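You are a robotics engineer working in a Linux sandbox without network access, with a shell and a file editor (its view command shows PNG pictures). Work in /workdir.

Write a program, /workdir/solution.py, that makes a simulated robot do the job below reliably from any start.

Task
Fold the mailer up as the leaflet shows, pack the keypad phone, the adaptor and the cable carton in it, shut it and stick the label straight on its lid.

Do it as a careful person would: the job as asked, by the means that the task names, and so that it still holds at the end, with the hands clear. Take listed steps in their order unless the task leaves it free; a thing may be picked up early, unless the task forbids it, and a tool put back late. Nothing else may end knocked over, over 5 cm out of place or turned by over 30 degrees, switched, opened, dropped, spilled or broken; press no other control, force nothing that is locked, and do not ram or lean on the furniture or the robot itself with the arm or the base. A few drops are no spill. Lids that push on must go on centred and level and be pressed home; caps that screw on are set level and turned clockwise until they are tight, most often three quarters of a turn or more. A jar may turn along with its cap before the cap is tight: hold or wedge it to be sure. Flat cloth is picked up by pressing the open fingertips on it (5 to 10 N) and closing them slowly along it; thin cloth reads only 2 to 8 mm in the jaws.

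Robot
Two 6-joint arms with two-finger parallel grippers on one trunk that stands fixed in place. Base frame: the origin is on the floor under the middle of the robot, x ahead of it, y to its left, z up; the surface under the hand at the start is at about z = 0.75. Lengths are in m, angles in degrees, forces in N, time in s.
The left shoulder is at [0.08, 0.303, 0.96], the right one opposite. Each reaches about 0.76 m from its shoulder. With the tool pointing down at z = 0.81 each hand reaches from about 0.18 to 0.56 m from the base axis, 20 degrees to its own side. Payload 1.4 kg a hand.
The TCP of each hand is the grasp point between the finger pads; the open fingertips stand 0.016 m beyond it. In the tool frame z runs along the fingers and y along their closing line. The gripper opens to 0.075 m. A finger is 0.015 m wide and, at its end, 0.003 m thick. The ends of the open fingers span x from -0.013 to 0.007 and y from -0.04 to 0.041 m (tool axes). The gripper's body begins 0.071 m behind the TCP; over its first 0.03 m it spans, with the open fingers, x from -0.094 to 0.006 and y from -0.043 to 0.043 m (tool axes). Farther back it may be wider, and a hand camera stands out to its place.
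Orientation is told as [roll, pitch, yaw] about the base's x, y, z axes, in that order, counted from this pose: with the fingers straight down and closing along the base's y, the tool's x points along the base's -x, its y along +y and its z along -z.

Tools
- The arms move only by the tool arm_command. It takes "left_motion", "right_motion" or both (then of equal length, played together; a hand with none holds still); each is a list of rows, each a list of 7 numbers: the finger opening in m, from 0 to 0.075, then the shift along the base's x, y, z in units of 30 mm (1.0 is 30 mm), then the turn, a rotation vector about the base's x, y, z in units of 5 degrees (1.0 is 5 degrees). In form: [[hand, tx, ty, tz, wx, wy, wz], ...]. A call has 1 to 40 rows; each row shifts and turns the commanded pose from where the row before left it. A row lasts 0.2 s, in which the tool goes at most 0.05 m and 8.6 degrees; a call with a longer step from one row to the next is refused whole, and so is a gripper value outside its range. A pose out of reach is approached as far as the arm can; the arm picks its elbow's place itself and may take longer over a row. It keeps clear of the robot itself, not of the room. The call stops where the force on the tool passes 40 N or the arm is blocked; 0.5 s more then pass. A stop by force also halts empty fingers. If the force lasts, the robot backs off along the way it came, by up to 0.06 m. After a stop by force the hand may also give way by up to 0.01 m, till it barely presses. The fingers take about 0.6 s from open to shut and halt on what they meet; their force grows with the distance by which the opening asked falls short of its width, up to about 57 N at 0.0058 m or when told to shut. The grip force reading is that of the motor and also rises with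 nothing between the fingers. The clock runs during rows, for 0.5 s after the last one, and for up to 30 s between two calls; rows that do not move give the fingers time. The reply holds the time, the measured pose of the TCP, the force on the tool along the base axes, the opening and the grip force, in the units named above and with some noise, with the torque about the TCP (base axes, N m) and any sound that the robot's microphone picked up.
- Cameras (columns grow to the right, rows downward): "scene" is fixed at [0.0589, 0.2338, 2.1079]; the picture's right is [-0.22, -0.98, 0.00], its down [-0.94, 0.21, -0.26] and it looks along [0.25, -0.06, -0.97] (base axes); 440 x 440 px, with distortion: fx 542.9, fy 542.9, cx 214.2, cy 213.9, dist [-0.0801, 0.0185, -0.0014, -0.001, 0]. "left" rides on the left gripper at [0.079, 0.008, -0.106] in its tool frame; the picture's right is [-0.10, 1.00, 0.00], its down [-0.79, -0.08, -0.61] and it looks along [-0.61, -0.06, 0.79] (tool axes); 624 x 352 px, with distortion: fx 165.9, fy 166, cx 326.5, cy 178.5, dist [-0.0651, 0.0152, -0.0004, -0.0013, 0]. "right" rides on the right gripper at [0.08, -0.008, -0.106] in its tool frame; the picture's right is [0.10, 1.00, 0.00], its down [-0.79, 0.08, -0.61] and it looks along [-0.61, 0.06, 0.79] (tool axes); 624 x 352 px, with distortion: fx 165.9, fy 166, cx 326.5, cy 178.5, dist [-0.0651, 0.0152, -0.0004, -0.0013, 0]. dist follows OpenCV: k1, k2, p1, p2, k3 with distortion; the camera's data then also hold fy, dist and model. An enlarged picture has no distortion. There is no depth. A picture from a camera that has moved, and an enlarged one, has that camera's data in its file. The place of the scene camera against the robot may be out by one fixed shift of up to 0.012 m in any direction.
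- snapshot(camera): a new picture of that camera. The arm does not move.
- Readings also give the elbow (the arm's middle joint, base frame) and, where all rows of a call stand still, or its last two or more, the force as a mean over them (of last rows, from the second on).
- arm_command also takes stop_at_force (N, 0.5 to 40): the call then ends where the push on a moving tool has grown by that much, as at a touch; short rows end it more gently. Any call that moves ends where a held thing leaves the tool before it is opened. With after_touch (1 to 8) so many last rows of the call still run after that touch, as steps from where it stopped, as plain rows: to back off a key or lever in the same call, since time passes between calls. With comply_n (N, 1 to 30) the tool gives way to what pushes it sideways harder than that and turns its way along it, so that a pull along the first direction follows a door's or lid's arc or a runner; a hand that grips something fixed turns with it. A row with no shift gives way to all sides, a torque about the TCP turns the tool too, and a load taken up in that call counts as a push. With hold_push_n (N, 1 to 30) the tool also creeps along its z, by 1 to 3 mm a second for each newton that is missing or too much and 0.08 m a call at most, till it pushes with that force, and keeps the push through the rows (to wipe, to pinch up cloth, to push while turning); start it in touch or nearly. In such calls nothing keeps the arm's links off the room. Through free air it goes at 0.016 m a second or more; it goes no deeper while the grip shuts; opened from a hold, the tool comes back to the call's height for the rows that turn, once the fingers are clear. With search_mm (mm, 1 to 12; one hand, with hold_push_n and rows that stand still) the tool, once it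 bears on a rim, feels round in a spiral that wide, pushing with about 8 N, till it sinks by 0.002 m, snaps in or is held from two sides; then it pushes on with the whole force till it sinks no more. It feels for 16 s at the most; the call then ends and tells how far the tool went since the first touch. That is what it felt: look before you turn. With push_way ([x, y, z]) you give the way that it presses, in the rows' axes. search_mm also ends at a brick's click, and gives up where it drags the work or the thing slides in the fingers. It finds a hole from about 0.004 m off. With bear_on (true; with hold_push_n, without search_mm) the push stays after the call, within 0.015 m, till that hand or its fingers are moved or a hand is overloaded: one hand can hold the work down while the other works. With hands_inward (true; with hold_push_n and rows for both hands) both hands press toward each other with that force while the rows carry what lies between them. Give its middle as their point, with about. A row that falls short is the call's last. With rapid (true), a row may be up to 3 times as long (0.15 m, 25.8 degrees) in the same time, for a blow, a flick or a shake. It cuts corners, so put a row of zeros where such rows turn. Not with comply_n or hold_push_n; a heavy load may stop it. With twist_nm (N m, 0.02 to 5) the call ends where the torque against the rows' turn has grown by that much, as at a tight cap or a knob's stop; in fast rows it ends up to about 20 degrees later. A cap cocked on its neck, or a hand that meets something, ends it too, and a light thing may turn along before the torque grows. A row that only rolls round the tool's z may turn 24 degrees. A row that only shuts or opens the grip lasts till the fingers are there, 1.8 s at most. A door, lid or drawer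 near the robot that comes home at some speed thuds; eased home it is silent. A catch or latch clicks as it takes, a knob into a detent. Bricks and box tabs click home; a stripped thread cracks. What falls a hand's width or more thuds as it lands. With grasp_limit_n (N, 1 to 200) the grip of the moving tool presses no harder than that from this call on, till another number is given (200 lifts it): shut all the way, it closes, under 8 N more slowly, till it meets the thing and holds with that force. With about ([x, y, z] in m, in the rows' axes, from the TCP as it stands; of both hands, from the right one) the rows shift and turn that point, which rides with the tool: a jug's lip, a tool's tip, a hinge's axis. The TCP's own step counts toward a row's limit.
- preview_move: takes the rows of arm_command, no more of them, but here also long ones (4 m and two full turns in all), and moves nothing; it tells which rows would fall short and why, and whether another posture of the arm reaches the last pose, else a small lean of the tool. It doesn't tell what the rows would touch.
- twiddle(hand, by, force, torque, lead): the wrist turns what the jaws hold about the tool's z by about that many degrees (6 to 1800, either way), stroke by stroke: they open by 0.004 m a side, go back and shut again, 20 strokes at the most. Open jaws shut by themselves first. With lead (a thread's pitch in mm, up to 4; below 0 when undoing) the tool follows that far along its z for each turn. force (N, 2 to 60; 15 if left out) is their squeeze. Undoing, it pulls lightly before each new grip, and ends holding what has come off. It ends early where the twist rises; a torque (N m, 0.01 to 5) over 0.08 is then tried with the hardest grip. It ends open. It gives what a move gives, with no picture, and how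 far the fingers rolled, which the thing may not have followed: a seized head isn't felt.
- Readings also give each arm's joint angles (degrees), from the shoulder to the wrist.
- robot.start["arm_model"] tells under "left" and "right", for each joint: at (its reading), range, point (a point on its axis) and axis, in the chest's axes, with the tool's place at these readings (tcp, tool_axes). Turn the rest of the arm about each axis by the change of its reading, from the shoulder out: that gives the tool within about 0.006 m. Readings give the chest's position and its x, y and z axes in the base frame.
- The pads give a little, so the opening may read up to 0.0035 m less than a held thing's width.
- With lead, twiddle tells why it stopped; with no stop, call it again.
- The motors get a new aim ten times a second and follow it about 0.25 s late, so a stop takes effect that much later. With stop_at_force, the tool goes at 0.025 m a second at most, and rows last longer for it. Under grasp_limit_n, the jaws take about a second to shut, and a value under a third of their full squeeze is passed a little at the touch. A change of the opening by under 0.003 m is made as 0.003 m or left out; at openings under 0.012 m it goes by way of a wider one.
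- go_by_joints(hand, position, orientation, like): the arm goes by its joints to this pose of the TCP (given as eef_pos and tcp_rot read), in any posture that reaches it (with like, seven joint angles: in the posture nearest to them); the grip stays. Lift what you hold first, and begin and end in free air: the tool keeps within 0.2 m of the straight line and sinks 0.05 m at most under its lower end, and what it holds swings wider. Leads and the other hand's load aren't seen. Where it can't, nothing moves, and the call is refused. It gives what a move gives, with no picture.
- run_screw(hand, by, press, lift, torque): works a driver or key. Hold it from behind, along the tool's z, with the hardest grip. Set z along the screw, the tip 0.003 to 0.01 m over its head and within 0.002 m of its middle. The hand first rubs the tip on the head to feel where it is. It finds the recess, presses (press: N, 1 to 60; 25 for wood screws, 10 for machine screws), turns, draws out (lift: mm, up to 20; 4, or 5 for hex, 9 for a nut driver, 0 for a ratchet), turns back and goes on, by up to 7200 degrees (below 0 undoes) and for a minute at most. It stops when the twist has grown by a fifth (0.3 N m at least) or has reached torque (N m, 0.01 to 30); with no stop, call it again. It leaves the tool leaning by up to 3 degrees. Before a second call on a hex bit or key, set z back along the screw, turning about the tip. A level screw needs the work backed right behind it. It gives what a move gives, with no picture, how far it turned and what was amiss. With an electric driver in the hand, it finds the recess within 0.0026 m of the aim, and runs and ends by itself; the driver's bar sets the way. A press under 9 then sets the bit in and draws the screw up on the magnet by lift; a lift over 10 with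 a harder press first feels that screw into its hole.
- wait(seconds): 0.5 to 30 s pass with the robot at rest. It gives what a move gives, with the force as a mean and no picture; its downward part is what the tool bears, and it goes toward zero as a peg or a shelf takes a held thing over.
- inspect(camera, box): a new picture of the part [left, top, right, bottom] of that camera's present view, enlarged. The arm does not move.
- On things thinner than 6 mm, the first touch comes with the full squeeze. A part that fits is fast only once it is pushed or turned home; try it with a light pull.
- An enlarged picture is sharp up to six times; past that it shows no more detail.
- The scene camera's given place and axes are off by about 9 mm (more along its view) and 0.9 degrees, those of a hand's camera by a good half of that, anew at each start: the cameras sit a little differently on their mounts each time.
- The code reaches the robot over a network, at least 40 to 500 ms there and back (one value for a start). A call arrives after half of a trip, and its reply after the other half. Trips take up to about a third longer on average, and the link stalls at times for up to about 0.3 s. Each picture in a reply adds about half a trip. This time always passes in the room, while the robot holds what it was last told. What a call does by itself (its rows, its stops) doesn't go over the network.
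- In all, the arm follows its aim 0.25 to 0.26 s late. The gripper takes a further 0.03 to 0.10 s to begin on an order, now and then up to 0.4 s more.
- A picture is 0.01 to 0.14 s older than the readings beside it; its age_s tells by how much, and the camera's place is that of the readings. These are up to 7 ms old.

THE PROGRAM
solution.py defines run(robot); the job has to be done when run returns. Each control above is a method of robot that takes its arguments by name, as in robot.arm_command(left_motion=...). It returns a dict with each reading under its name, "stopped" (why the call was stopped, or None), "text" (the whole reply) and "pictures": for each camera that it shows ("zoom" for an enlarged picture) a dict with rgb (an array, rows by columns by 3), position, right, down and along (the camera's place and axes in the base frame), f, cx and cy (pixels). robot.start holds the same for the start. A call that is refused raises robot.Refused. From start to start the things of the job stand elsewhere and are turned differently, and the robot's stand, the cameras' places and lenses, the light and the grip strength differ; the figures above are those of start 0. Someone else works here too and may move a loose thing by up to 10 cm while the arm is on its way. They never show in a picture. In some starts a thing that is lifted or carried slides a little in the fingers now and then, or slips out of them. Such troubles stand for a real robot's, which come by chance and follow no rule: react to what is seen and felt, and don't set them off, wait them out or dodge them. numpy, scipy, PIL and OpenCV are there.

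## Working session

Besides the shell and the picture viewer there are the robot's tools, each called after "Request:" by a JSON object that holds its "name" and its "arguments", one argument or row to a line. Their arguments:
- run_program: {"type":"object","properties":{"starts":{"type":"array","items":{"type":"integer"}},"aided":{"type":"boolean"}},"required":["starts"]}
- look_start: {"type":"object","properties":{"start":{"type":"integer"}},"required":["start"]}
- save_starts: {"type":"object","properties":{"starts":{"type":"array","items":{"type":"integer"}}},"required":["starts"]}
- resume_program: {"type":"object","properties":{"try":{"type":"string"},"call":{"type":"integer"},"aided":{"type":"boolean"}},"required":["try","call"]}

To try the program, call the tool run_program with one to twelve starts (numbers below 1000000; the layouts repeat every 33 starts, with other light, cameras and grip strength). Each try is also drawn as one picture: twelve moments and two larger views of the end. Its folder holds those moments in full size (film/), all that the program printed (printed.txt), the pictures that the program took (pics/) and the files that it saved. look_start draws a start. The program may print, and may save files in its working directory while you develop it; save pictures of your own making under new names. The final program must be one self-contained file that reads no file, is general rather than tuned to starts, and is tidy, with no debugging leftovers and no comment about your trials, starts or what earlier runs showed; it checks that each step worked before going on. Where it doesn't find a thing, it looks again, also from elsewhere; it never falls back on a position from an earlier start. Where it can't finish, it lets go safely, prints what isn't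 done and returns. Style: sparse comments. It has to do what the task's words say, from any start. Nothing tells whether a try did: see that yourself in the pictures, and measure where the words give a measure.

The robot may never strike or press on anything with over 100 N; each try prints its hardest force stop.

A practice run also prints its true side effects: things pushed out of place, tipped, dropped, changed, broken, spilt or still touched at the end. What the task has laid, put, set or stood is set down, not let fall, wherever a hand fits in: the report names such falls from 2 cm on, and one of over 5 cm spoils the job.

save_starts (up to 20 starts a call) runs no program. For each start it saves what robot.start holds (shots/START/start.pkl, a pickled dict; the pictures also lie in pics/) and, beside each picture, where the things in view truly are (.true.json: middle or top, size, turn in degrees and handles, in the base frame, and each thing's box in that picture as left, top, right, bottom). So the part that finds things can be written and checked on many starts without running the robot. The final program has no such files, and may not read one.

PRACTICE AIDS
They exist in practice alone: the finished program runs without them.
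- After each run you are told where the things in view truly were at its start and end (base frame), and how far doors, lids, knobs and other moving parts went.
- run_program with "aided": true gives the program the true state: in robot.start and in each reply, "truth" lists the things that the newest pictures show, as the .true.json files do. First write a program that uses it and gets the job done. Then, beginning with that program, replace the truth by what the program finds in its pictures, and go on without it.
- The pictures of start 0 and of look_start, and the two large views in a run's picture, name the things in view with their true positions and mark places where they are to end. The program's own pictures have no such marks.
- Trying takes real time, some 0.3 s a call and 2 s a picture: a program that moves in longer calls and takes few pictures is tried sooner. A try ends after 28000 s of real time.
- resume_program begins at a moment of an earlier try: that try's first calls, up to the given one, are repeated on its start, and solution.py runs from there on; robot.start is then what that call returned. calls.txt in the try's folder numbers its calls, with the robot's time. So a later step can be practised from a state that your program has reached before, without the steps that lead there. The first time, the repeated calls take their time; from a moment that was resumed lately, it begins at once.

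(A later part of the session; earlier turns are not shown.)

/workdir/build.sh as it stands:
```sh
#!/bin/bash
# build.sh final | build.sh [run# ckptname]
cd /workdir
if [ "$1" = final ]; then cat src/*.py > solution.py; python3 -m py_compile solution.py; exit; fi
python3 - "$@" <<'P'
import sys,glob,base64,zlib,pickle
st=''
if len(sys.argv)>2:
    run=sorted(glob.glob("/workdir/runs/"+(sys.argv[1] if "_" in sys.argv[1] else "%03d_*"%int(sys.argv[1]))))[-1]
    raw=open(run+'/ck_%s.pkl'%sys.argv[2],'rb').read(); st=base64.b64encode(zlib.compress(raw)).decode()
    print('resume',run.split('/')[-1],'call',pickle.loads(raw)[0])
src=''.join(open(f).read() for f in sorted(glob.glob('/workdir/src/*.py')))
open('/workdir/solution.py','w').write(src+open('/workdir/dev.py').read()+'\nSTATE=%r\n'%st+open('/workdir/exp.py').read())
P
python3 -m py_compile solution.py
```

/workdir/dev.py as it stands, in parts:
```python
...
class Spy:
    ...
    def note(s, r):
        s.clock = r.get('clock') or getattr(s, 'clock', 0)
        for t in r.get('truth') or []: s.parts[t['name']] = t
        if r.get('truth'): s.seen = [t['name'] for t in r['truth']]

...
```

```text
truly, at the start (base frame, m): mailer middle [0.36, -0.057, 0.751], turned -86.0 degrees; keypad phone middle [0.534, 0.164, 0.758], turned 2.0 degrees; mailer inside top [0.364, -0.057, 0.753], turned -86.0 degrees; adaptor middle [0.302, 0.255, 0.761], turned 130.0 degrees; cable carton middle [0.413, 0.299, 0.759], turned 108.0 degrees; label middle [0.451, -0.356, 0.825], turned -90.0 degrees; mailer left inner wall middle [0.345, 0.139, 0.751], turned to 0.0 degrees (shut 90.0, open 0.0); mailer left wall top middle [0.348, 0.105, 0.751], turned to 0.0 degrees (shut 90.0, open 0.0); mailer left outer wall middle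 [0.35, 0.07, 0.751], turned to -0.0 degrees (shut 90.0, open 0.0); mailer left front ear middle [0.267, 0.052, 0.751], turned to -0.0 degrees (shut 90.0, open 0.0); mailer left back ear middle [0.435, 0.065, 0.751], turned to 0.0 degrees (shut 90.0, open 0.0); mailer front wall middle [0.275, -0.064, 0.751], turned to 0.0 degrees (shut 90.0, open 0.0); mailer left lid wing middle [0.521, 0.063, 0.751], turned to 0.0 degrees (shut 90.0, open 0.0); mailer back wall middle [0.446, -0.051, 0.751], turned to -0.0 degrees (shut 90.0, open 0.0); label feeder middle [0.502, -0.356, 0.787], turned -90.0 degrees; mailer right inner wall middle [0.375, -0.253, 0.751], turned to 0.0 degrees (shut 90.0, open 0.0)
truly, at the end (base frame, m): mailer middle [0.36, -0.057, 0.751], turned -86.0 degrees; keypad phone middle [0.534, 0.164, 0.758], turned 2.0 degrees; mailer inside top [0.364, -0.057, 0.753], turned -86.0 degrees; adaptor middle [0.302, 0.255, 0.761], turned 130.0 degrees; cable carton middle [0.413, 0.299, 0.759], turned 108.0 degrees; label middle [0.451, -0.356, 0.825], turned -90.0 degrees; mailer left inner wall middle [0.345, 0.139, 0.751], turned to 0.0 degrees (shut 90.0, open 0.0); mailer left wall top middle [0.348, 0.105, 0.751], turned to 0.0 degrees (shut 90.0, open 0.0); mailer left outer wall middle [0.35, 0.07, 0.751], turned to -0.0 degrees (shut 90.0, open 0.0); mailer left front ear middle [0.267, 0.052, 0.751], turned to -0.0 degrees (shut 90.0, open 0.0); mailer left back ear middle [0.435, 0.065, 0.751], turned to 0.0 degrees (shut 90.0, open 0.0); mailer front wall middle [0.275, -0.064, 0.751], turned to 0.0 degrees (shut 90.0, open 0.0); mailer left lid wing middle [0.521, 0.063, 0.751], turned to 0.0 degrees (shut 90.0, open 0.0); mailer back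 wall middle [0.446, -0.051, 0.751], turned to -0.0 degrees (shut 90.0, open 0.0); label feeder middle [0.502, -0.356, 0.787], turned -90.0 degrees; mailer right inner wall middle [0.375, -0.253, 0.751], turned to 0.0 degrees (shut 90.0, open 0.0)
truly, parts that move: mailer left inner wall turns from 90 (shut) to 0 (open) degrees: 0 at the start, 0 to 0 on the way, 0 at the end; mailer left wall top turns from 90 (shut) to 0 (open) degrees: 0 at the start, 0 to 0 on the way, 0 at the end; mailer left outer wall turns from 90 (shut) to 0 (open) degrees: -0 at the start, -0 to -0 on the way, -0 at the end; mailer left front ear turns from 90 (shut) to 0 (open) degrees: -0 at the start, -0 to -0 on the way, -0 at the end; mailer left back ear turns from 90 (shut) to 0 (open) degrees: 0 at the start, 0 to 0 on the way, 0 at the end; mailer front wall turns from 90 (shut) to 0 (open) degrees: 0 at the start, 0 to 0 on the way, 0 at the end; mailer left lid wing turns from 90 (shut) to 0 (open) degrees: 0 at the start, 0 to 0 on the way, 0 at the end; mailer back wall turns from 90 (shut) to 0 (open) degrees: -0 at the start, -0 to -0 on the way, -0 at the end
Traceback (most recent call last):
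  File "solution.py", line 2862, in run
    steps(robot,last='fold_right_side'); return
    ~~~~~^^^^^^^^^^^^^^^^^^^^^^^^^^^^^^
  File "solution.py", line 2769, in steps
    j = begin(robot)
  File "solution.py", line 2612, in begin
    SPY = Spy(robot)
  File "solution.py", line 2565, in __init__
    s.r = robot; s.start = robot.start; s.Refused = robot.Refused; s.n = 0; s.parts = {}; s.seen = []; s.note(robot.start)
                                                                                                       ~~~~~~^^^^^^^^^^^^^
  File "solution.py", line 2791, in note
    if s.clock>LIMIT[0] and LIMIT[0]>0:
       ^^^^^^^^^^^^^^^^
TypeError: '>' not supported between instances of 'function' and 'int'

start 1016: the program crashed; ended at 0 s after 0 calls; force stops 0; side effects: none; picture: runs/103_start1016/film.png
truly, at the start (base frame, m): mailer middle [0.287, -0.006, 0.751], turned -87.0 degrees; keypad phone middle [0.449, 0.282, 0.758], turned -29.0 degrees; mailer inside top [0.291, -0.006, 0.753], turned -87.0 degrees; adaptor middle [0.546, 0.2, 0.761], turned 151.0 degrees; cable carton middle [0.654, 0.294, 0.759], turned 137.0 degrees; label middle [0.428, -0.308, 0.825], turned -72.0 degrees; mailer left inner wall middle [0.277, 0.19, 0.751], turned to 0.0 degrees (shut 90.0, open 0.0); mailer left wall top middle [0.279, 0.156, 0.751], turned to 0.0 degrees (shut 90.0, open 0.0); mailer left back ear middle [0.365, 0.114, 0.751], turned to 0.0 degrees (shut 90.0, open 0.0); mailer left outer wall middle [0.28, 0.121, 0.751], turned to -0.0 degrees (shut 90.0, open 0.0); mailer left lid wing middle [0.451, 0.11, 0.751], turned to 0.0 degrees (shut 90.0, open 0.0); mailer right outer wall middle [0.293, -0.133, 0.751], turned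 to -0.0 degrees (shut 90.0, open 0.0); mailer right front ear middle [0.209, -0.127, 0.751], turned to -0.0 degrees (shut 90.0, open 0.0); mailer front wall middle [0.202, -0.01, 0.751], turned to -0.0 degrees (shut 90.0, open 0.0); mailer left front ear middle [0.197, 0.106, 0.751], turned to -0.0 degrees (shut 90.0, open 0.0); mailer right wall top middle [0.295, -0.168, 0.751], turned to 0.0 degrees (shut 90.0, open 0.0)
truly, at the end (base frame, m): mailer middle [0.287, -0.006, 0.751], turned -87.0 degrees; keypad phone middle [0.449, 0.282, 0.758], turned -29.0 degrees; mailer inside top [0.291, -0.006, 0.753], turned -87.0 degrees; adaptor middle [0.546, 0.2, 0.761], turned 151.0 degrees; cable carton middle [0.654, 0.294, 0.759], turned 137.0 degrees; label middle [0.428, -0.308, 0.825], turned -72.0 degrees; mailer left inner wall middle [0.277, 0.19, 0.751], turned to 0.0 degrees (shut 90.0, open 0.0); mailer left wall top middle [0.279, 0.156, 0.751], turned to 0.0 degrees (shut 90.0, open 0.0); mailer left back ear middle [0.365, 0.114, 0.751], turned to 0.0 degrees (shut 90.0, open 0.0); mailer left outer wall middle [0.28, 0.121, 0.751], turned to -0.0 degrees (shut 90.0, open 0.0); mailer left lid wing middle [0.451, 0.11, 0.751], turned to 0.0 degrees (shut 90.0, open 0.0); mailer right outer wall middle [0.293, -0.133, 0.751], turned to -0.0 degrees (shut 90.0, open 0.0); mailer right front ear middle [0.209, -0.127, 0.751], turned to -0.0 degrees (shut 90.0, open 0.0); mailer front wall middle [0.202, -0.01, 0.751], turned to -0.0 degrees (shut 90.0, open 0.0); mailer left front ear middle [0.197, 0.106, 0.751], turned to -0.0 degrees (shut 90.0, open 0.0); mailer right wall top middle [0.295, -0.168, 0.751], turned to 0.0 degrees (shut 90.0, open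 0.0)
truly, parts that move: mailer left inner wall turns from 90 (shut) to 0 (open) degrees: 0 at the start, 0 to 0 on the way, 0 at the end; mailer left wall top turns from 90 (shut) to 0 (open) degrees: 0 at the start, 0 to 0 on the way, 0 at the end; mailer left back ear turns from 90 (shut) to 0 (open) degrees: 0 at the start, 0 to 0 on the way, 0 at the end; mailer left outer wall turns from 90 (shut) to 0 (open) degrees: -0 at the start, -0 to -0 on the way, -0 at the end; mailer left lid wing turns from 90 (shut) to 0 (open) degrees: 0 at the start, 0 to 0 on the way, 0 at the end; mailer right outer wall turns from 90 (shut) to 0 (open) degrees: -0 at the start, -0 to -0 on the way, -0 at the end; mailer right front ear turns from 90 (shut) to 0 (open) degrees: -0 at the start, -0 to -0 on the way, -0 at the end; mailer front wall turns from 90 (shut) to 0 (open) degrees: -0 at the start, -0 to -0 on the way, -0 at the end
Traceback (most recent call last):
  File "solution.py", line 2862, in run
    steps(robot,last='fold_right_side'); return
    ~~~~~^^^^^^^^^^^^^^^^^^^^^^^^^^^^^^
  File "solution.py", line 2769, in steps
    j = begin(robot)
  File "solution.py", line 2612, in begin
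    SPY = Spy(robot)
  File "solution.py", line 2565, in __init__
    s.r = robot; s.start = robot.start; s.Refused = robot.Refused; s.n = 0; s.parts = {}; s.seen = []; s.note(robot.start)
                                                                                                       ~~~~~~^^^^^^^^^^^^^
  File "solution.py", line 2791, in note
    if s.clock>LIMIT[0] and LIMIT[0]>0:
       ^^^^^^^^^^^^^^^^
TypeError: '>' not supported between instances of 'function' and 'int'
```

```bash
cd /workdir; sed -i "s/s.clock = r.get('clock') or getattr(s, 'clock', 0)/s.clock = r.get('clock') or vars(s).get('clock', 0)/" dev.py; grep -n "s.clock =" dev.py; ./build.sh
```

```text
49:        s.clock = r.get('clock') or vars(s).get('clock', 0)
```

Request:
{"name": "run_program", "arguments": {
  "starts": [1011,1013,1014,1022,151,134,152,187,118,1020,1015,1016],
  "aided": true
}}

```text
start 1011: the program ran to its end; ended at 780 s after 435 calls; force stops 0; side effects: mp box is still touched; mp box right side is still touched; mp box right inner is still touched; mp box left side is still touched; mp box left inner is still touched; picture: runs/104_start1011/film.png
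truly, at the start (base frame, m): mailer middle [0.406, -0.085, 0.751], turned -85.0 degrees; keypad phone middle [0.426, 0.214, 0.758], turned -145.0 degrees; mailer inside top [0.41, -0.084, 0.753], turned -85.0 degrees; adaptor middle [0.548, 0.128, 0.761], turned 93.0 degrees; cable carton middle [0.543, 0.213, 0.759], turned 162.0 degrees; label middle [0.473, -0.35, 0.825], turned -91.0 degrees; mailer front wall middle [0.321, -0.092, 0.751], turned to 0.0 degrees (shut 90.0, open 0.0); mailer right front ear middle [0.332, -0.208, 0.751], turned to -0.0 degrees (shut 90.0, open 0.0); mailer left front ear middle [0.312, 0.024, 0.751], turned to -0.0 degrees (shut 90.0, open 0.0); mailer right outer wall middle [0.417, -0.212, 0.751], turned to -0.0 degrees (shut 90.0, open 0.0); blue lead middle [0.353, 0.463, 0.752]; mailer right wall top middle [0.42, -0.246, 0.751], turned to 0.0 degrees (shut 90.0, open 0.0); mailer left outer wall middle [0.395, 0.042, 0.751], turned to -0.0 degrees (shut 90.0, open 0.0); mailer back wall middle [0.491, -0.077, 0.751], turned to -0.0 degrees (shut 90.0, open 0.0); mailer right inner wall middle [0.423, -0.281, 0.751], turned to 0.0 degrees (shut 90.0, open 0.0); mailer right back ear middle [0.5, -0.193, 0.751], turned to 0.0 degrees (shut 90.0, open 0.0)
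truly, at the end (base frame, m): mailer middle [0.412, 0.11, 0.751], turned -85.0 degrees; keypad phone middle [0.266, 0.265, 0.758], turned -14.0 degrees; mailer inside top [0.416, 0.11, 0.753], turned -85.0 degrees; adaptor middle [0.47, 0.267, 0.761], turned 91.0 degrees; cable carton middle [0.536, 0.221, 0.759], turned 45.0 degrees; label middle [0.473, -0.35, 0.825], turned -91.0 degrees; mailer right outer wall middle [0.421, 0.015, 0.783], turned to 90.2 degrees (shut 90.0, open 0.0); mailer left outer wall middle [0.403, 0.206, 0.783], turned to 89.6 degrees (shut 90.0, open 0.0); mailer right inner wall middle [0.42, 0.021, 0.784], turned to 98.8 degrees (shut 90.0, open 0.0); mailer left inner wall middle [0.403, 0.199, 0.784], turned to 97.0 degrees (shut 90.0, open 0.0); mailer left front ear middle [0.372, 0.199, 0.782], turned to 89.5 degrees (shut 90.0, open 0.0); mailer right front ear middle [0.389, 0.015, 0.782], turned to 89.7 degrees (shut 90.0, open 0.0); mailer right back ear middle [0.451, 0.021, 0.782], turned to 89.7 degrees (shut 90.0, open 0.0); mailer left back ear middle [0.434, 0.205, 0.782], turned to 89.5 degrees (shut 90.0, open 0.0); mailer right wall top middle [0.42, 0.018, 0.815], turned to 81.6 degrees (shut 90.0, open 0.0); mailer left wall top middle [0.403, 0.202, 0.815], turned to 83.5 degrees (shut 90.0, open 0.0)
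truly, parts that move: mailer front wall turns from 90 (shut) to 0 (open) degrees: 0 at the start, 0 to 99.6 on the way, 87.2 at the end; mailer right front ear turns from 90 (shut) to 0 (open) degrees: -0 at the start, -0.6 to 162.1 on the way, 89.7 at the end; mailer left front ear turns from 90 (shut) to 0 (open) degrees: -0 at the start, -0 to 172 on the way, 89.5 at the end; mailer right outer wall turns from 90 (shut) to 0 (open) degrees: -0 at the start, -0.6 to 90.4 on the way, 90.2 at the end; mailer right wall top turns from 90 (shut) to 0 (open) degrees: 0 at the start, -0.8 to 97.7 on the way, 81.6 at the end; mailer left outer wall turns from 90 (shut) to 0 (open) degrees: -0 at the start, -0 to 90.4 on the way, 89.6 at the end; mailer back wall turns from 90 (shut) to 0 (open) degrees: -0 at the start, -0 to 140.4 on the way, 88.1 at the end; mailer right inner wall turns from 90 (shut) to 0 (open) degrees: 0 at the start, 0 to 110.5 on the way, 98.8 at the end
all steps

start 1013: the program ran to its end; ended at 686 s after 417 calls; force stops 0; side effects: mp box is still touched; mp box right side is still touched; mp box right inner is still touched; mp box left side is still touched; mp box left inner is still touched; picture: runs/104_start1013/film.png
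truly, at the start (base frame, m): mailer middle [0.336, -0.052, 0.751], turned -92.0 degrees; keypad phone middle [0.297, 0.299, 0.758], turned 175.0 degrees; mailer inside top [0.34, -0.052, 0.753], turned -92.0 degrees; adaptor middle [0.487, 0.351, 0.761], turned -39.0 degrees; cable carton middle [0.589, 0.182, 0.759], turned 52.0 degrees; label middle [0.433, -0.259, 0.825], turned -102.0 degrees; mailer right outer wall middle [0.333, -0.18, 0.751], turned to -0.0 degrees (shut 90.0, open 0.0); mailer right front ear middle [0.249, -0.166, 0.751], turned to -0.0 degrees (shut 90.0, open 0.0); mailer front wall middle [0.251, -0.05, 0.751], turned to -0.0 degrees (shut 90.0, open 0.0); mailer right wall top middle [0.332, -0.215, 0.751], turned to 0.0 degrees (shut 90.0, open 0.0); mailer right back ear middle [0.417, -0.171, 0.751], turned to 0.0 degrees (shut 90.0, open 0.0); mailer back wall middle [0.422, -0.055, 0.751], turned to -0.0 degrees (shut 90.0, open 0.0); mailer right inner wall middle [0.331, -0.249, 0.751], turned to 0.0 degrees (shut 90.0, open 0.0); mailer left inner wall middle [0.342, 0.144, 0.751], turned to 0.0 degrees (shut 90.0, open 0.0); mailer left wall top middle [0.341, 0.11, 0.751], turned to 0.0 degrees (shut 90.0, open 0.0); mailer left outer wall middle [0.34, 0.075, 0.751], turned to -0.0 degrees (shut 90.0, open 0.0)
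truly, at the end (base frame, m): mailer middle [0.419, 0.182, 0.751], turned -85.0 degrees; keypad phone middle [0.628, 0.312, 0.758], turned -91.0 degrees; mailer inside top [0.423, 0.182, 0.753], turned -85.0 degrees; adaptor middle [0.508, 0.355, 0.761], turned -121.0 degrees; cable carton middle [0.277, 0.36, 0.759], turned 150.0 degrees; label middle [0.433, -0.259, 0.825], turned -102.0 degrees; mailer right outer wall middle [0.427, 0.086, 0.783], turned to 90.0 degrees (shut 90.0, open 0.0); mailer right inner wall middle [0.427, 0.093, 0.784], turned to 97.8 degrees (shut 90.0, open 0.0); mailer left front ear middle [0.379, 0.271, 0.782], turned to 89.5 degrees (shut 90.0, open 0.0); mailer left outer wall middle [0.41, 0.277, 0.783], turned to 89.7 degrees (shut 90.0, open 0.0); mailer left inner wall middle [0.411, 0.271, 0.785], turned to 99.2 degrees (shut 90.0, open 0.0); mailer right front ear middle [0.396, 0.087, 0.782], turned to 89.5 degrees (shut 90.0, open 0.0); mailer right back ear middle [0.458, 0.092, 0.782], turned to 89.5 degrees (shut 90.0, open 0.0); mailer right wall top middle [0.427, 0.09, 0.815], turned to 82.7 degrees (shut 90.0, open 0.0); mailer left wall top middle [0.41, 0.274, 0.815], turned to 81.2 degrees (shut 90.0, open 0.0); mailer left back ear middle [0.441, 0.277, 0.782], turned to 89.5 degrees (shut 90.0, open 0.0)
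truly, parts that move: mailer right outer wall turns from 90 (shut) to 0 (open) degrees: -0 at the start, -0 to 90.4 on the way, 90 at the end; mailer right front ear turns from 90 (shut) to 0 (open) degrees: -0 at the start, -0.1 to 169.4 on the way, 89.5 at the end; mailer front wall turns from 90 (shut) to 0 (open) degrees: -0 at the start, -0 to 96.2 on the way, 88.2 at the end; mailer right wall top turns from 90 (shut) to 0 (open) degrees: 0 at the start, -0.9 to 97.7 on the way, 82.7 at the end; mailer right back ear turns from 90 (shut) to 0 (open) degrees: 0 at the start, -14.5 to 167.1 on the way, 89.5 at the end; mailer back wall turns from 90 (shut) to 0 (open) degrees: -0 at the start, -0.1 to 144.3 on the way, 87 at the end; mailer right inner wall turns from 90 (shut) to 0 (open) degrees: 0 at the start, 0 to 108 on the way, 97.8 at the end; mailer left inner wall turns from 90 (shut) to 0 (open) degrees: 0 at the start, -0.1 to 106.4 on the way, 99.2 at the end
all steps

start 1014: the program ran to its end; ended at 539 s after 333 calls; force stops 0; side effects: mp box is still touched; mp box right side is still touched; mp box right inner is still touched; mp box left side is still touched; mp box left inner is still touched; picture: runs/104_start1014/film.png
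truly, at the start (base frame, m): mailer middle [0.38, 0.088, 0.751], turned -101.0 degrees; keypad phone middle [0.56, 0.334, 0.758], turned 96.0 degrees; mailer inside top [0.384, 0.087, 0.753], turned -101.0 degrees; adaptor middle [0.666, 0.331, 0.761], turned 162.0 degrees; cable carton middle [0.405, 0.424, 0.759], turned 166.0 degrees; label middle [0.447, -0.204, 0.825], turned -86.0 degrees; mailer right front ear middle [0.276, -0.011, 0.751], turned to -0.0 degrees (shut 90.0, open 0.0); mailer left front ear middle [0.319, 0.218, 0.751], turned to -0.0 degrees (shut 90.0, open 0.0); mailer right outer wall middle [0.357, -0.037, 0.751], turned to -0.0 degrees (shut 90.0, open 0.0); mailer right wall top middle [0.351, -0.072, 0.751], turned to 0.0 degrees (shut 90.0, open 0.0); mailer right inner wall middle [0.344, -0.105, 0.751], turned to 0.0 degrees (shut 90.0, open 0.0); mailer left wall top middle [0.41, 0.248, 0.751], turned to 0.0 degrees (shut 90.0, open 0.0); mailer left outer wall middle [0.404, 0.213, 0.751], turned to -0.0 degrees (shut 90.0, open 0.0); mailer left inner wall middle [0.416, 0.281, 0.751], turned to 0.0 degrees (shut 90.0, open 0.0); mailer front wall middle [0.297, 0.104, 0.751], turned to -0.0 degrees (shut 90.0, open 0.0); mailer right back ear middle [0.442, -0.042, 0.751], turned to 0.0 degrees (shut 90.0, open 0.0)
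truly, at the end (base frame, m): mailer middle [0.398, 0.132, 0.751], turned -90.0 degrees; keypad phone middle [0.56, 0.334, 0.758], turned 96.0 degrees; mailer inside top [0.402, 0.132, 0.753], turned -90.0 degrees; adaptor middle [0.641, 0.422, 0.761], turned 163.0 degrees; cable carton middle [0.405, 0.424, 0.759], turned 166.0 degrees; label middle [0.447, -0.204, 0.825], turned -86.0 degrees; mailer left outer wall middle [0.399, 0.228, 0.783], turned to 89.7 degrees (shut 90.0, open 0.0); mailer left inner wall middle [0.399, 0.222, 0.784], turned to 98.0 degrees (shut 90.0, open 0.0); mailer right outer wall middle [0.398, 0.036, 0.783], turned to 89.7 degrees (shut 90.0, open 0.0); mailer right inner wall middle [0.398, 0.043, 0.784], turned to 97.2 degrees (shut 90.0, open 0.0); mailer right front ear middle [0.367, 0.04, 0.782], turned to 89.5 degrees (shut 90.0, open 0.0); mailer left front ear middle [0.368, 0.225, 0.782], turned to 89.5 degrees (shut 90.0, open 0.0); mailer left back ear middle [0.43, 0.225, 0.782], turned to 89.5 degrees (shut 90.0, open 0.0); mailer left wall top middle [0.399, 0.225, 0.815], turned to 82.4 degrees (shut 90.0, open 0.0); mailer right back ear middle [0.429, 0.04, 0.782], turned to 89.5 degrees (shut 90.0, open 0.0); mailer right wall top middle [0.398, 0.04, 0.815], turned to 83.2 degrees (shut 90.0, open 0.0)
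truly, parts that move: mailer right front ear turns from 90 (shut) to 0 (open) degrees: -0 at the start, -0.1 to 172 on the way, 89.5 at the end; mailer left front ear turns from 90 (shut) to 0 (open) degrees: -0 at the start, -0 to 172 on the way, 89.5 at the end; mailer right outer wall turns from 90 (shut) to 0 (open) degrees: -0 at the start, -0.1 to 90.4 on the way, 89.7 at the end; mailer right wall top turns from 90 (shut) to 0 (open) degrees: 0 at the start, -0.9 to 93.2 on the way, 83.2 at the end; mailer right inner wall turns from 90 (shut) to 0 (open) degrees: 0 at the start, 0 to 108.2 on the way, 97.2 at the end; mailer left wall top turns from 90 (shut) to 0 (open) degrees: 0 at the start, -0.1 to 97.5 on the way, 82.4 at the end; mailer left outer wall turns from 90 (shut) to 0 (open) degrees: -0 at the start, -0 to 90.4 on the way, 89.7 at the end; mailer left inner wall turns from 90 (shut) to 0 (open) degrees: 0 at the start, 0 to 106.8 on the way, 98 at the end
all steps

start 1022: the program ran to its end; ended at 785 s after 492 calls; force stops 1, the hardest at 40 N; side effects: mp box is still touched; mp box right side is still touched; mp box right inner is still touched; mp box left side is still touched; mp box left inner is still touched; picture: runs/104_start1022/film.png
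truly, at the start (base frame, m): mailer middle [0.434, 0.085, 0.751], turned -79.0 degrees; keypad phone middle [0.374, 0.376, 0.758], turned 110.0 degrees; mailer inside top [0.438, 0.086, 0.753], turned -79.0 degrees; adaptor middle [0.508, 0.472, 0.761], turned -110.0 degrees; cable carton middle [0.573, 0.357, 0.759], turned 13.0 degrees; label middle [0.558, -0.219, 0.825], turned -51.0 degrees; green lead middle [0.403, 0.551, 0.752]; blue lead middle [0.403, 0.663, 0.752]; mailer right inner wall middle [0.472, -0.108, 0.751], turned to 0.0 degrees (shut 90.0, open 0.0); label feeder middle [0.598, -0.187, 0.787], turned -51.0 degrees; green plug middle [0.512, 0.527, 0.756], turned -90.0 degrees; green plug middle [0.512, 0.575, 0.756], turned -90.0 degrees; mailer right front ear middle [0.374, -0.045, 0.751], turned to -0.0 degrees (shut 90.0, open 0.0); mailer right wall top middle [0.466, -0.074, 0.751], turned to 0.0 degrees (shut 90.0, open 0.0); mailer left inner wall middle [0.396, 0.278, 0.751], turned to 0.0 degrees (shut 90.0, open 0.0); blue plug middle [0.511, 0.639, 0.755], turned -90.0 degrees
truly, at the end (base frame, m): mailer middle [0.404, 0.104, 0.752], turned -90.0 degrees; keypad phone middle [0.374, 0.376, 0.758], turned 110.0 degrees; mailer inside top [0.408, 0.104, 0.753], turned -90.0 degrees; adaptor middle [0.508, 0.472, 0.761], turned -110.0 degrees; cable carton middle [0.576, 0.324, 0.759], turned 12.0 degrees; label middle [0.558, -0.219, 0.825], turned -51.0 degrees; mailer right outer wall middle [0.404, 0.008, 0.783], turned to 90.0 degrees (shut 90.0, open 0.0); mailer left outer wall middle [0.405, 0.2, 0.783], turned to 90.0 degrees (shut 90.0, open 0.0); mailer right inner wall middle [0.404, 0.015, 0.784], turned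 to 98.1 degrees (shut 90.0, open 0.0); mailer left inner wall middle [0.405, 0.193, 0.784], turned to 97.6 degrees (shut 90.0, open 0.0); mailer left front ear middle [0.374, 0.197, 0.782], turned to 89.5 degrees (shut 90.0, open 0.0); mailer right front ear middle [0.373, 0.012, 0.782], turned to 89.5 degrees (shut 90.0, open 0.0); mailer right back ear middle [0.435, 0.012, 0.782], turned to 89.5 degrees (shut 90.0, open 0.0); mailer left back ear middle [0.436, 0.197, 0.782], turned to 89.5 degrees (shut 90.0, open 0.0); mailer right wall top middle [0.404, 0.012, 0.815], turned to 82.3 degrees (shut 90.0, open 0.0); mailer left wall top middle [0.405, 0.196, 0.815], turned to 82.9 degrees (shut 90.0, open 0.0)
truly, parts that move: mailer right inner wall turns from 90 (shut) to 0 (open) degrees: 0 at the start, 0 to 109.9 on the way, 98.1 at the end; mailer right front ear turns from 90 (shut) to 0 (open) degrees: -0 at the start, -0 to 172 on the way, 89.5 at the end; mailer right wall top turns from 90 (shut) to 0 (open) degrees: 0 at the start, -0.9 to 98.2 on the way, 82.3 at the end; mailer left inner wall turns from 90 (shut) to 0 (open) degrees: 0 at the start, 0 to 105.3 on the way, 97.6 at the end; mailer left wall top turns from 90 (shut) to 0 (open) degrees: 0 at the start, -0.1 to 96 on the way, 82.9 at the end; mailer front wall turns from 90 (shut) to 0 (open) degrees: 0 at the start, 0 to 100.3 on the way, 88.8 at the end; mailer back wall turns from 90 (shut) to 0 (open) degrees: -0 at the start, -0 to 143.6 on the way, 86.8 at the end; mailer left outer wall turns from 90 (shut) to 0 (open) degrees: -0 at the start, -0 to 90.5 on the way, 90 at the end
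all steps

start 151: the program ran to its end; ended at 801 s after 453 calls; force stops 1, the hardest at 40 N; side effects: mp box front is still touched; mp box left front ear is still touched; mp box left back ear is still touched; picture: runs/104_start151/film.png
truly, at the start (base frame, m): mailer middle [0.472, -0.176, 0.751], turned -10.0 degrees; keypad phone middle [0.287, 0.127, 0.758], turned -12.0 degrees; mailer inside top [0.473, -0.172, 0.753], turned -10.0 degrees; adaptor middle [0.593, 0.194, 0.761], turned 18.0 degrees; cable carton middle [0.402, 0.261, 0.759], turned 30.0 degrees; label middle [0.479, -0.389, 0.825], turned -95.0 degrees; mailer left lid wing middle [0.396, 0.01, 0.751], turned to 0.0 degrees (shut 90.0, open 0.0); mailer left back ear middle [0.373, -0.073, 0.751], turned to 0.0 degrees (shut 90.0, open 0.0); mailer tuck flap middle [0.517, 0.07, 0.751], turned to -0.0 degrees (shut 90.0, open 0.0); mailer lid middle [0.502, -0.009, 0.751], turned to -0.0 degrees (shut 90.0, open 0.0); mailer left inner wall middle [0.278, -0.141, 0.751], turned to 0.0 degrees (shut 90.0, open 0.0); mailer left wall top middle [0.312, -0.147, 0.751], turned to 0.0 degrees (shut 90.0, open 0.0); mailer left outer wall middle [0.346, -0.153, 0.751], turned to -0.0 degrees (shut 90.0, open 0.0); mailer back wall middle [0.487, -0.092, 0.751], turned to -0.0 degrees (shut 90.0, open 0.0); mailer left front ear middle [0.343, -0.238, 0.751], turned to -0.0 degrees (shut 90.0, open 0.0); green lead middle [0.353, 0.351, 0.752]
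truly, at the end (base frame, m): mailer middle [0.411, 0.022, 0.751], turned -81.0 degrees; keypad phone middle [0.513, 0.258, 0.758], turned 16.0 degrees; mailer inside top [0.415, 0.023, 0.753], turned -81.0 degrees; adaptor middle [0.639, 0.212, 0.761], turned 91.0 degrees; cable carton middle [0.271, 0.253, 0.759], turned 1.0 degrees; label middle [0.479, -0.389, 0.825], turned -95.0 degrees; mailer left front ear middle [0.364, 0.109, 0.784], turned to 89.8 degrees (shut 90.0, open 0.0); mailer left back ear middle [0.43, 0.119, 0.784], turned to 89.6 degrees (shut 90.0, open 0.0); mailer left outer wall middle [0.391, 0.148, 0.752], turned to 0.1 degrees (shut 90.0, open 0.0); mailer front wall middle [0.356, 0.013, 0.783], turned to 85.1 degrees (shut 90.0, open 0.0); mailer right front ear middle [0.374, -0.101, 0.781], turned to 0.1 degrees (shut 90.0, open 0.0); mailer left wall top middle [0.386, 0.183, 0.752], turned to -0.1 degrees (shut 90.0, open 0.0); mailer left inner wall middle [0.38, 0.217, 0.752], turned to -0.0 degrees (shut 90.0, open 0.0); mailer right outer wall middle [0.432, -0.104, 0.752], turned to 0.1 degrees (shut 90.0, open 0.0); mailer back wall middle [0.468, 0.031, 0.783], turned to 84.3 degrees (shut 90.0, open 0.0); mailer left lid wing middle [0.458, 0.139, 0.867], turned to 1.2 degrees (shut 90.0, open 0.0)
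truly, parts that move: mailer left lid wing turns from 90 (shut) to 0 (open) degrees: 0 at the start, 0 to 11.6 on the way, 1.2 at the end; mailer left back ear turns from 90 (shut) to 0 (open) degrees: 0 at the start, -2.9 to 168.6 on the way, 89.6 at the end; mailer tuck flap turns from 90 (shut) to 0 (open) degrees: -0 at the start, -0 to -0 on the way, 0 at the end; mailer lid turns from 90 (shut) to 0 (open) degrees: -0 at the start, -0 to 9.1 on the way, 0.6 at the end; mailer left inner wall turns from 90 (shut) to 0 (open) degrees: 0 at the start, 0 to 0.1 on the way, -0 at the end; mailer left wall top turns from 90 (shut) to 0 (open) degrees: 0 at the start, -0.1 to 0 on the way, -0.1 at the end; mailer left outer wall turns from 90 (shut) to 0 (open) degrees: -0 at the start, -0 to 2.9 on the way, 0.1 at the end; mailer back wall turns from 90 (shut) to 0 (open) degrees: -0 at the start, -0.1 to 139.8 on the way, 84.3 at the end
all steps

start 134: the program ran to its end; ended at 800 s after 472 calls; force stops 0; side effects: mp box front is still touched; mp box left front ear is still touched; mp box left back ear is still touched; picture: runs/104_start134/film.png
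truly, at the start (base frame, m): mailer middle [0.483, -0.068, 0.751], turned 148.0 degrees; keypad phone middle [0.381, 0.135, 0.758], turned 111.0 degrees; mailer inside top [0.481, -0.072, 0.753], turned 148.0 degrees; adaptor middle [0.494, 0.232, 0.761], turned 131.0 degrees; cable carton middle [0.721, 0.096, 0.759], turned -59.0 degrees; label middle [0.469, -0.414, 0.825], turned -79.0 degrees; mailer lid middle [0.392, -0.212, 0.751], turned to -0.0 degrees (shut 90.0, open 0.0); mailer right lid wing middle [0.301, -0.154, 0.751], turned to 0.0 degrees (shut 90.0, open 0.0); mailer tuck flap middle [0.35, -0.279, 0.751], turned to -0.0 degrees (shut 90.0, open 0.0); mailer back wall middle [0.437, -0.141, 0.751], turned to -0.0 degrees (shut 90.0, open 0.0); mailer right back ear middle [0.34, -0.077, 0.751], turned to 0.0 degrees (shut 90.0, open 0.0); mailer right inner wall middle [0.316, 0.037, 0.751], turned to 0.0 degrees (shut 90.0, open 0.0); mailer left lid wing middle [0.483, -0.269, 0.751], turned to 0.0 degrees (shut 90.0, open 0.0); mailer right wall top middle [0.345, 0.018, 0.751], turned to 0.0 degrees (shut 90.0, open 0.0); mailer right front ear middle [0.429, 0.065, 0.751], turned to -0.0 degrees (shut 90.0, open 0.0); mailer right outer wall middle [0.375, 0.0, 0.751], turned to -0.0 degrees (shut 90.0, open 0.0)
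truly, at the end (base frame, m): mailer middle [0.407, -0.007, 0.751], turned -85.0 degrees; keypad phone middle [0.58, 0.213, 0.758], turned 14.0 degrees; mailer inside top [0.411, -0.007, 0.753], turned -85.0 degrees; adaptor middle [0.478, 0.26, 0.761], turned 15.0 degrees; cable carton middle [0.313, 0.282, 0.759], turned 180.0 degrees; label middle [0.469, -0.414, 0.825], turned -79.0 degrees; mailer left front ear middle [0.367, 0.083, 0.783], turned to 87.5 degrees (shut 90.0, open 0.0); mailer left back ear middle [0.432, 0.089, 0.783], turned to 87.5 degrees (shut 90.0, open 0.0); mailer left outer wall middle [0.397, 0.12, 0.752], turned to 0.1 degrees (shut 90.0, open 0.0); mailer front wall middle [0.351, -0.012, 0.783], turned to 85.3 degrees (shut 90.0, open 0.0); mailer right front ear middle [0.361, -0.128, 0.781], turned to 0.3 degrees (shut 90.0, open 0.0); mailer left wall top middle [0.394, 0.155, 0.752], turned to -0.1 degrees (shut 90.0, open 0.0); mailer left inner wall middle [0.391, 0.189, 0.752], turned to -0.0 degrees (shut 90.0, open 0.0); mailer right outer wall middle [0.418, -0.134, 0.752], turned to 0.3 degrees (shut 90.0, open 0.0); mailer back wall middle [0.463, -0.002, 0.783], turned to 85.9 degrees (shut 90.0, open 0.0); mailer left lid wing middle [0.459, 0.105, 0.867], turned to 1.1 degrees (shut 90.0, open 0.0)
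truly, parts that move: mailer lid turns from 90 (shut) to 0 (open) degrees: -0 at the start, -0 to 7.7 on the way, 0.8 at the end; mailer right lid wing turns from 90 (shut) to 0 (open) degrees: 0 at the start, 0 to 0.5 on the way, 0.4 at the end; mailer tuck flap turns from 90 (shut) to 0 (open) degrees: -0 at the start, -0 to 0.2 on the way, 0.2 at the end; mailer back wall turns from 90 (shut) to 0 (open) degrees: -0 at the start, -0 to 139.6 on the way, 85.9 at the end; mailer right back ear turns from 90 (shut) to 0 (open) degrees: 0 at the start, -5.6 to 0.3 on the way, 0.2 at the end; mailer right inner wall turns from 90 (shut) to 0 (open) degrees: 0 at the start, 0 to 1.3 on the way, 0.4 at the end; mailer left lid wing turns from 90 (shut) to 0 (open) degrees: 0 at the start, 0 to 11.5 on the way, 1.1 at the end; mailer right wall top turns from 90 (shut) to 0 (open) degrees: 0 at the start, -0.9 to 1.4 on the way, -0.4 at the end
all steps

start 152: the program ran to its end; ended at 803 s after 506 calls; force stops 0; side effects: mp box front is still touched; mp box left front ear is still touched; mp box left back ear is still touched; picture: runs/104_start152/film.png
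truly, at the start (base frame, m): mailer middle [0.461, 0.042, 0.751], turned -98.0 degrees; keypad phone middle [0.453, 0.373, 0.758], turned -63.0 degrees; mailer inside top [0.465, 0.041, 0.753], turned -98.0 degrees; adaptor middle [0.601, 0.234, 0.761], turned -79.0 degrees; cable carton middle [0.655, 0.341, 0.759], turned -84.0 degrees; label middle [0.602, -0.214, 0.825], turned -70.0 degrees; mailer right front ear middle [0.362, -0.062, 0.751], turned to -0.0 degrees (shut 90.0, open 0.0); mailer front wall middle [0.377, 0.053, 0.751], turned to 0.0 degrees (shut 90.0, open 0.0); mailer right outer wall middle [0.444, -0.085, 0.751], turned to -0.0 degrees (shut 90.0, open 0.0); mailer right wall top middle [0.439, -0.119, 0.751], turned to 0.0 degrees (shut 90.0, open 0.0); mailer right inner wall middle [0.435, -0.153, 0.751], turned to 0.0 degrees (shut 90.0, open 0.0); green lead middle [0.453, 0.501, 0.752]; blue lead middle [0.453, 0.613, 0.752]; mailer left front ear middle [0.393, 0.168, 0.751], turned to -0.0 degrees (shut 90.0, open 0.0); mailer right back ear middle [0.529, -0.085, 0.751], turned to 0.0 degrees (shut 90.0, open 0.0); mailer back wall middle [0.546, 0.03, 0.751], turned to -0.0 degrees (shut 90.0, open 0.0)
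truly, at the end (base frame, m): mailer middle [0.427, 0.036, 0.751], turned -93.0 degrees; keypad phone middle [0.453, 0.373, 0.758], turned -63.0 degrees; mailer inside top [0.431, 0.036, 0.753], turned -93.0 degrees; adaptor middle [0.554, 0.308, 0.761], turned -107.0 degrees; cable carton middle [0.655, 0.341, 0.759], turned -84.0 degrees; label middle [0.602, -0.214, 0.825], turned -70.0 degrees; mailer left front ear middle [0.399, 0.13, 0.783], turned to 89.7 degrees (shut 90.0, open 0.0); mailer left back ear middle [0.465, 0.127, 0.784], turned to 89.8 degrees (shut 90.0, open 0.0); mailer left outer wall middle [0.433, 0.164, 0.751], turned to 0.0 degrees (shut 90.0, open 0.0); mailer front wall middle [0.371, 0.039, 0.783], turned to 86.3 degrees (shut 90.0, open 0.0); mailer right front ear middle [0.365, -0.077, 0.782], turned to 0.0 degrees (shut 90.0, open 0.0); mailer left wall top middle [0.434, 0.199, 0.752], turned to 0.0 degrees (shut 90.0, open 0.0); mailer right outer wall middle [0.421, -0.091, 0.752], turned to 0.2 degrees (shut 90.0, open 0.0); mailer left inner wall middle [0.436, 0.233, 0.752], turned to 0.2 degrees (shut 90.0, open 0.0); mailer back wall middle [0.485, 0.034, 0.783], turned to 82.8 degrees (shut 90.0, open 0.0); mailer left lid wing middle [0.499, 0.141, 0.866], turned to 0.9 degrees (shut 90.0, open 0.0)
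truly, parts that move: mailer right front ear turns from 90 (shut) to 0 (open) degrees: -0 at the start, -0 to 0.1 on the way, 0 at the end; mailer front wall turns from 90 (shut) to 0 (open) degrees: 0 at the start, 0 to 100.4 on the way, 86.3 at the end; mailer right outer wall turns from 90 (shut) to 0 (open) degrees: -0 at the start, -0.1 to 2.7 on the way, 0.2 at the end; mailer right wall top turns from 90 (shut) to 0 (open) degrees: 0 at the start, -0.8 to 1.8 on the way, -0.5 at the end; mailer right inner wall turns from 90 (shut) to 0 (open) degrees: 0 at the start, 0 to 1.4 on the way, 0.4 at the end; mailer left front ear turns from 90 (shut) to 0 (open) degrees: -0 at the start, -0 to 172 on the way, 89.7 at the end; mailer right back ear turns from 90 (shut) to 0 (open) degrees: 0 at the start, -12.8 to 0.1 on the way, -1.7 at the end; mailer back wall turns from 90 (shut) to 0 (open) degrees: -0 at the start, -0 to 143.5 on the way, 82.8 at the end
all steps

start 187: the program ran to its end; ended at 803 s after 408 calls; force stops 0; side effects: mp box front is still touched; mp box left front ear is still touched; mp box left back ear is still touched; picture: runs/104_start187/film.png
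truly, at the start (base frame, m): mailer middle [0.383, -0.005, 0.751], turned -96.0 degrees; keypad phone middle [0.407, 0.303, 0.758], turned 165.0 degrees; mailer inside top [0.387, -0.005, 0.753], turned -96.0 degrees; adaptor middle [0.557, 0.204, 0.761], turned -84.0 degrees; cable carton middle [0.68, 0.129, 0.759], turned 166.0 degrees; label middle [0.544, -0.313, 0.825], turned -106.0 degrees; mailer left inner wall middle [0.405, 0.191, 0.751], turned to 0.0 degrees (shut 90.0, open 0.0); mailer left wall top middle [0.401, 0.157, 0.751], turned to 0.0 degrees (shut 90.0, open 0.0); mailer left front ear middle [0.313, 0.12, 0.751], turned to -0.0 degrees (shut 90.0, open 0.0); mailer left outer wall middle [0.398, 0.122, 0.751], turned to -0.0 degrees (shut 90.0, open 0.0); mailer right front ear middle [0.287, -0.111, 0.751], turned to -0.0 degrees (shut 90.0, open 0.0); mailer left back ear middle [0.48, 0.101, 0.751], turned to 0.0 degrees (shut 90.0, open 0.0); mailer right outer wall middle [0.369, -0.132, 0.751], turned to -0.0 degrees (shut 90.0, open 0.0); mailer front wall middle [0.299, 0.005, 0.751], turned to -0.0 degrees (shut 90.0, open 0.0); mailer right wall top middle [0.365, -0.166, 0.751], turned to 0.0 degrees (shut 90.0, open 0.0); green lead middle [0.403, 0.401, 0.752]
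truly, at the end (base frame, m): mailer middle [0.431, -0.028, 0.751], turned -92.0 degrees; keypad phone middle [0.407, 0.303, 0.758], turned 165.0 degrees; mailer inside top [0.435, -0.028, 0.753], turned -92.0 degrees; adaptor middle [0.612, 0.212, 0.761], turned -106.0 degrees; cable carton middle [0.571, 0.298, 0.759], turned 145.0 degrees; label middle [0.544, -0.313, 0.825], turned -106.0 degrees; mailer left front ear middle [0.403, 0.066, 0.783], turned to 89.9 degrees (shut 90.0, open 0.0); mailer left back ear middle [0.465, 0.064, 0.782], turned to 89.9 degrees (shut 90.0, open 0.0); mailer left outer wall middle [0.436, 0.1, 0.752], turned to 0.0 degrees (shut 90.0, open 0.0); mailer front wall middle [0.375, -0.026, 0.783], turned to 86.8 degrees (shut 90.0, open 0.0); mailer right front ear middle [0.371, -0.142, 0.782], turned to 0.1 degrees (shut 90.0, open 0.0); mailer left wall top middle [0.437, 0.135, 0.752], turned to -0.1 degrees (shut 90.0, open 0.0); mailer left inner wall middle [0.438, 0.169, 0.752], turned to 0.1 degrees (shut 90.0, open 0.0); mailer back wall middle [0.486, -0.029, 0.783], turned to 89.1 degrees (shut 90.0, open 0.0); mailer left lid wing middle [0.49, 0.078, 0.867], turned to 1.1 degrees (shut 90.0, open 0.0); mailer right outer wall middle [0.427, -0.155, 0.752], turned to 0.1 degrees (shut 90.0, open 0.0)
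truly, parts that move: mailer left inner wall turns from 90 (shut) to 0 (open) degrees: 0 at the start, 0 to 0.2 on the way, 0.1 at the end; mailer left wall top turns from 90 (shut) to 0 (open) degrees: 0 at the start, -0.2 to 0 on the way, -0.1 at the end; mailer left front ear turns from 90 (shut) to 0 (open) degrees: -0 at the start, -0 to 172 on the way, 89.9 at the end; mailer left outer wall turns from 90 (shut) to 0 (open) degrees: -0 at the start, -0 to 3.1 on the way, 0 at the end; mailer right front ear turns from 90 (shut) to 0 (open) degrees: -0 at the start, -0 to 0.1 on the way, 0.1 at the end; mailer left back ear turns from 90 (shut) to 0 (open) degrees: 0 at the start, -14.5 to 171.6 on the way, 89.9 at the end; mailer right outer wall turns from 90 (shut) to 0 (open) degrees: -0 at the start, -0.1 to 2.7 on the way, 0.1 at the end; mailer front wall turns from 90 (shut) to 0 (open) degrees: -0 at the start, -0 to 100.8 on the way, 86.8 at the end
all steps

start 118: the program ran to its end; ended at 801 s after 404 calls; force stops 0; side effects: mp box front is still touched; mp box left front ear is still touched; mp box left back ear is still touched; picture: runs/104_start118/film.png
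truly, at the start (base frame, m): mailer middle [0.472, -0.176, 0.751], turned -10.0 degrees; keypad phone middle [0.287, 0.127, 0.758], turned -12.0 degrees; mailer inside top [0.473, -0.172, 0.753], turned -10.0 degrees; adaptor middle [0.593, 0.194, 0.761], turned 18.0 degrees; cable carton middle [0.402, 0.261, 0.759], turned 30.0 degrees; label middle [0.479, -0.389, 0.825], turned -95.0 degrees; mailer left front ear middle [0.343, -0.238, 0.751], turned to -0.0 degrees (shut 90.0, open 0.0); mailer left outer wall middle [0.346, -0.153, 0.751], turned to -0.0 degrees (shut 90.0, open 0.0); mailer left wall top middle [0.312, -0.147, 0.751], turned to 0.0 degrees (shut 90.0, open 0.0); mailer left inner wall middle [0.278, -0.141, 0.751], turned to 0.0 degrees (shut 90.0, open 0.0); mailer left lid wing middle [0.396, 0.01, 0.751], turned to 0.0 degrees (shut 90.0, open 0.0); mailer front wall middle [0.457, -0.26, 0.751], turned to 0.0 degrees (shut 90.0, open 0.0); mailer left back ear middle [0.373, -0.073, 0.751], turned to 0.0 degrees (shut 90.0, open 0.0); mailer back wall middle [0.487, -0.092, 0.751], turned to -0.0 degrees (shut 90.0, open 0.0); mailer tuck flap middle [0.517, 0.07, 0.751], turned to -0.0 degrees (shut 90.0, open 0.0); mailer lid middle [0.502, -0.009, 0.751], turned to -0.0 degrees (shut 90.0, open 0.0)
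truly, at the end (base frame, m): mailer middle [0.409, 0.022, 0.751], turned -80.0 degrees; keypad phone middle [0.51, 0.257, 0.758], turned 15.0 degrees; mailer inside top [0.413, 0.023, 0.753], turned -80.0 degrees; adaptor middle [0.632, 0.207, 0.761], turned 90.0 degrees; cable carton middle [0.27, 0.249, 0.759], turned 1.0 degrees; label middle [0.479, -0.389, 0.825], turned -95.0 degrees; mailer left front ear middle [0.361, 0.107, 0.783], turned to 91.2 degrees (shut 90.0, open 0.0); mailer left back ear middle [0.431, 0.119, 0.786], turned to 91.4 degrees (shut 90.0, open 0.0); mailer left outer wall middle [0.387, 0.148, 0.752], turned to 0.1 degrees (shut 90.0, open 0.0); mailer front wall middle [0.353, 0.012, 0.783], turned to 85.3 degrees (shut 90.0, open 0.0); mailer right front ear middle [0.373, -0.102, 0.781], turned to 0.0 degrees (shut 90.0, open 0.0); mailer left wall top middle [0.382, 0.182, 0.752], turned to -0.1 degrees (shut 90.0, open 0.0); mailer right outer wall middle [0.431, -0.104, 0.752], turned to 0.1 degrees (shut 90.0, open 0.0); mailer left inner wall middle [0.376, 0.216, 0.752], turned to -0.1 degrees (shut 90.0, open 0.0); mailer back wall middle [0.469, 0.032, 0.782], turned to 76.6 degrees (shut 90.0, open 0.0); mailer left lid wing middle [0.469, 0.142, 0.864], turned to 1.2 degrees (shut 90.0, open 0.0)
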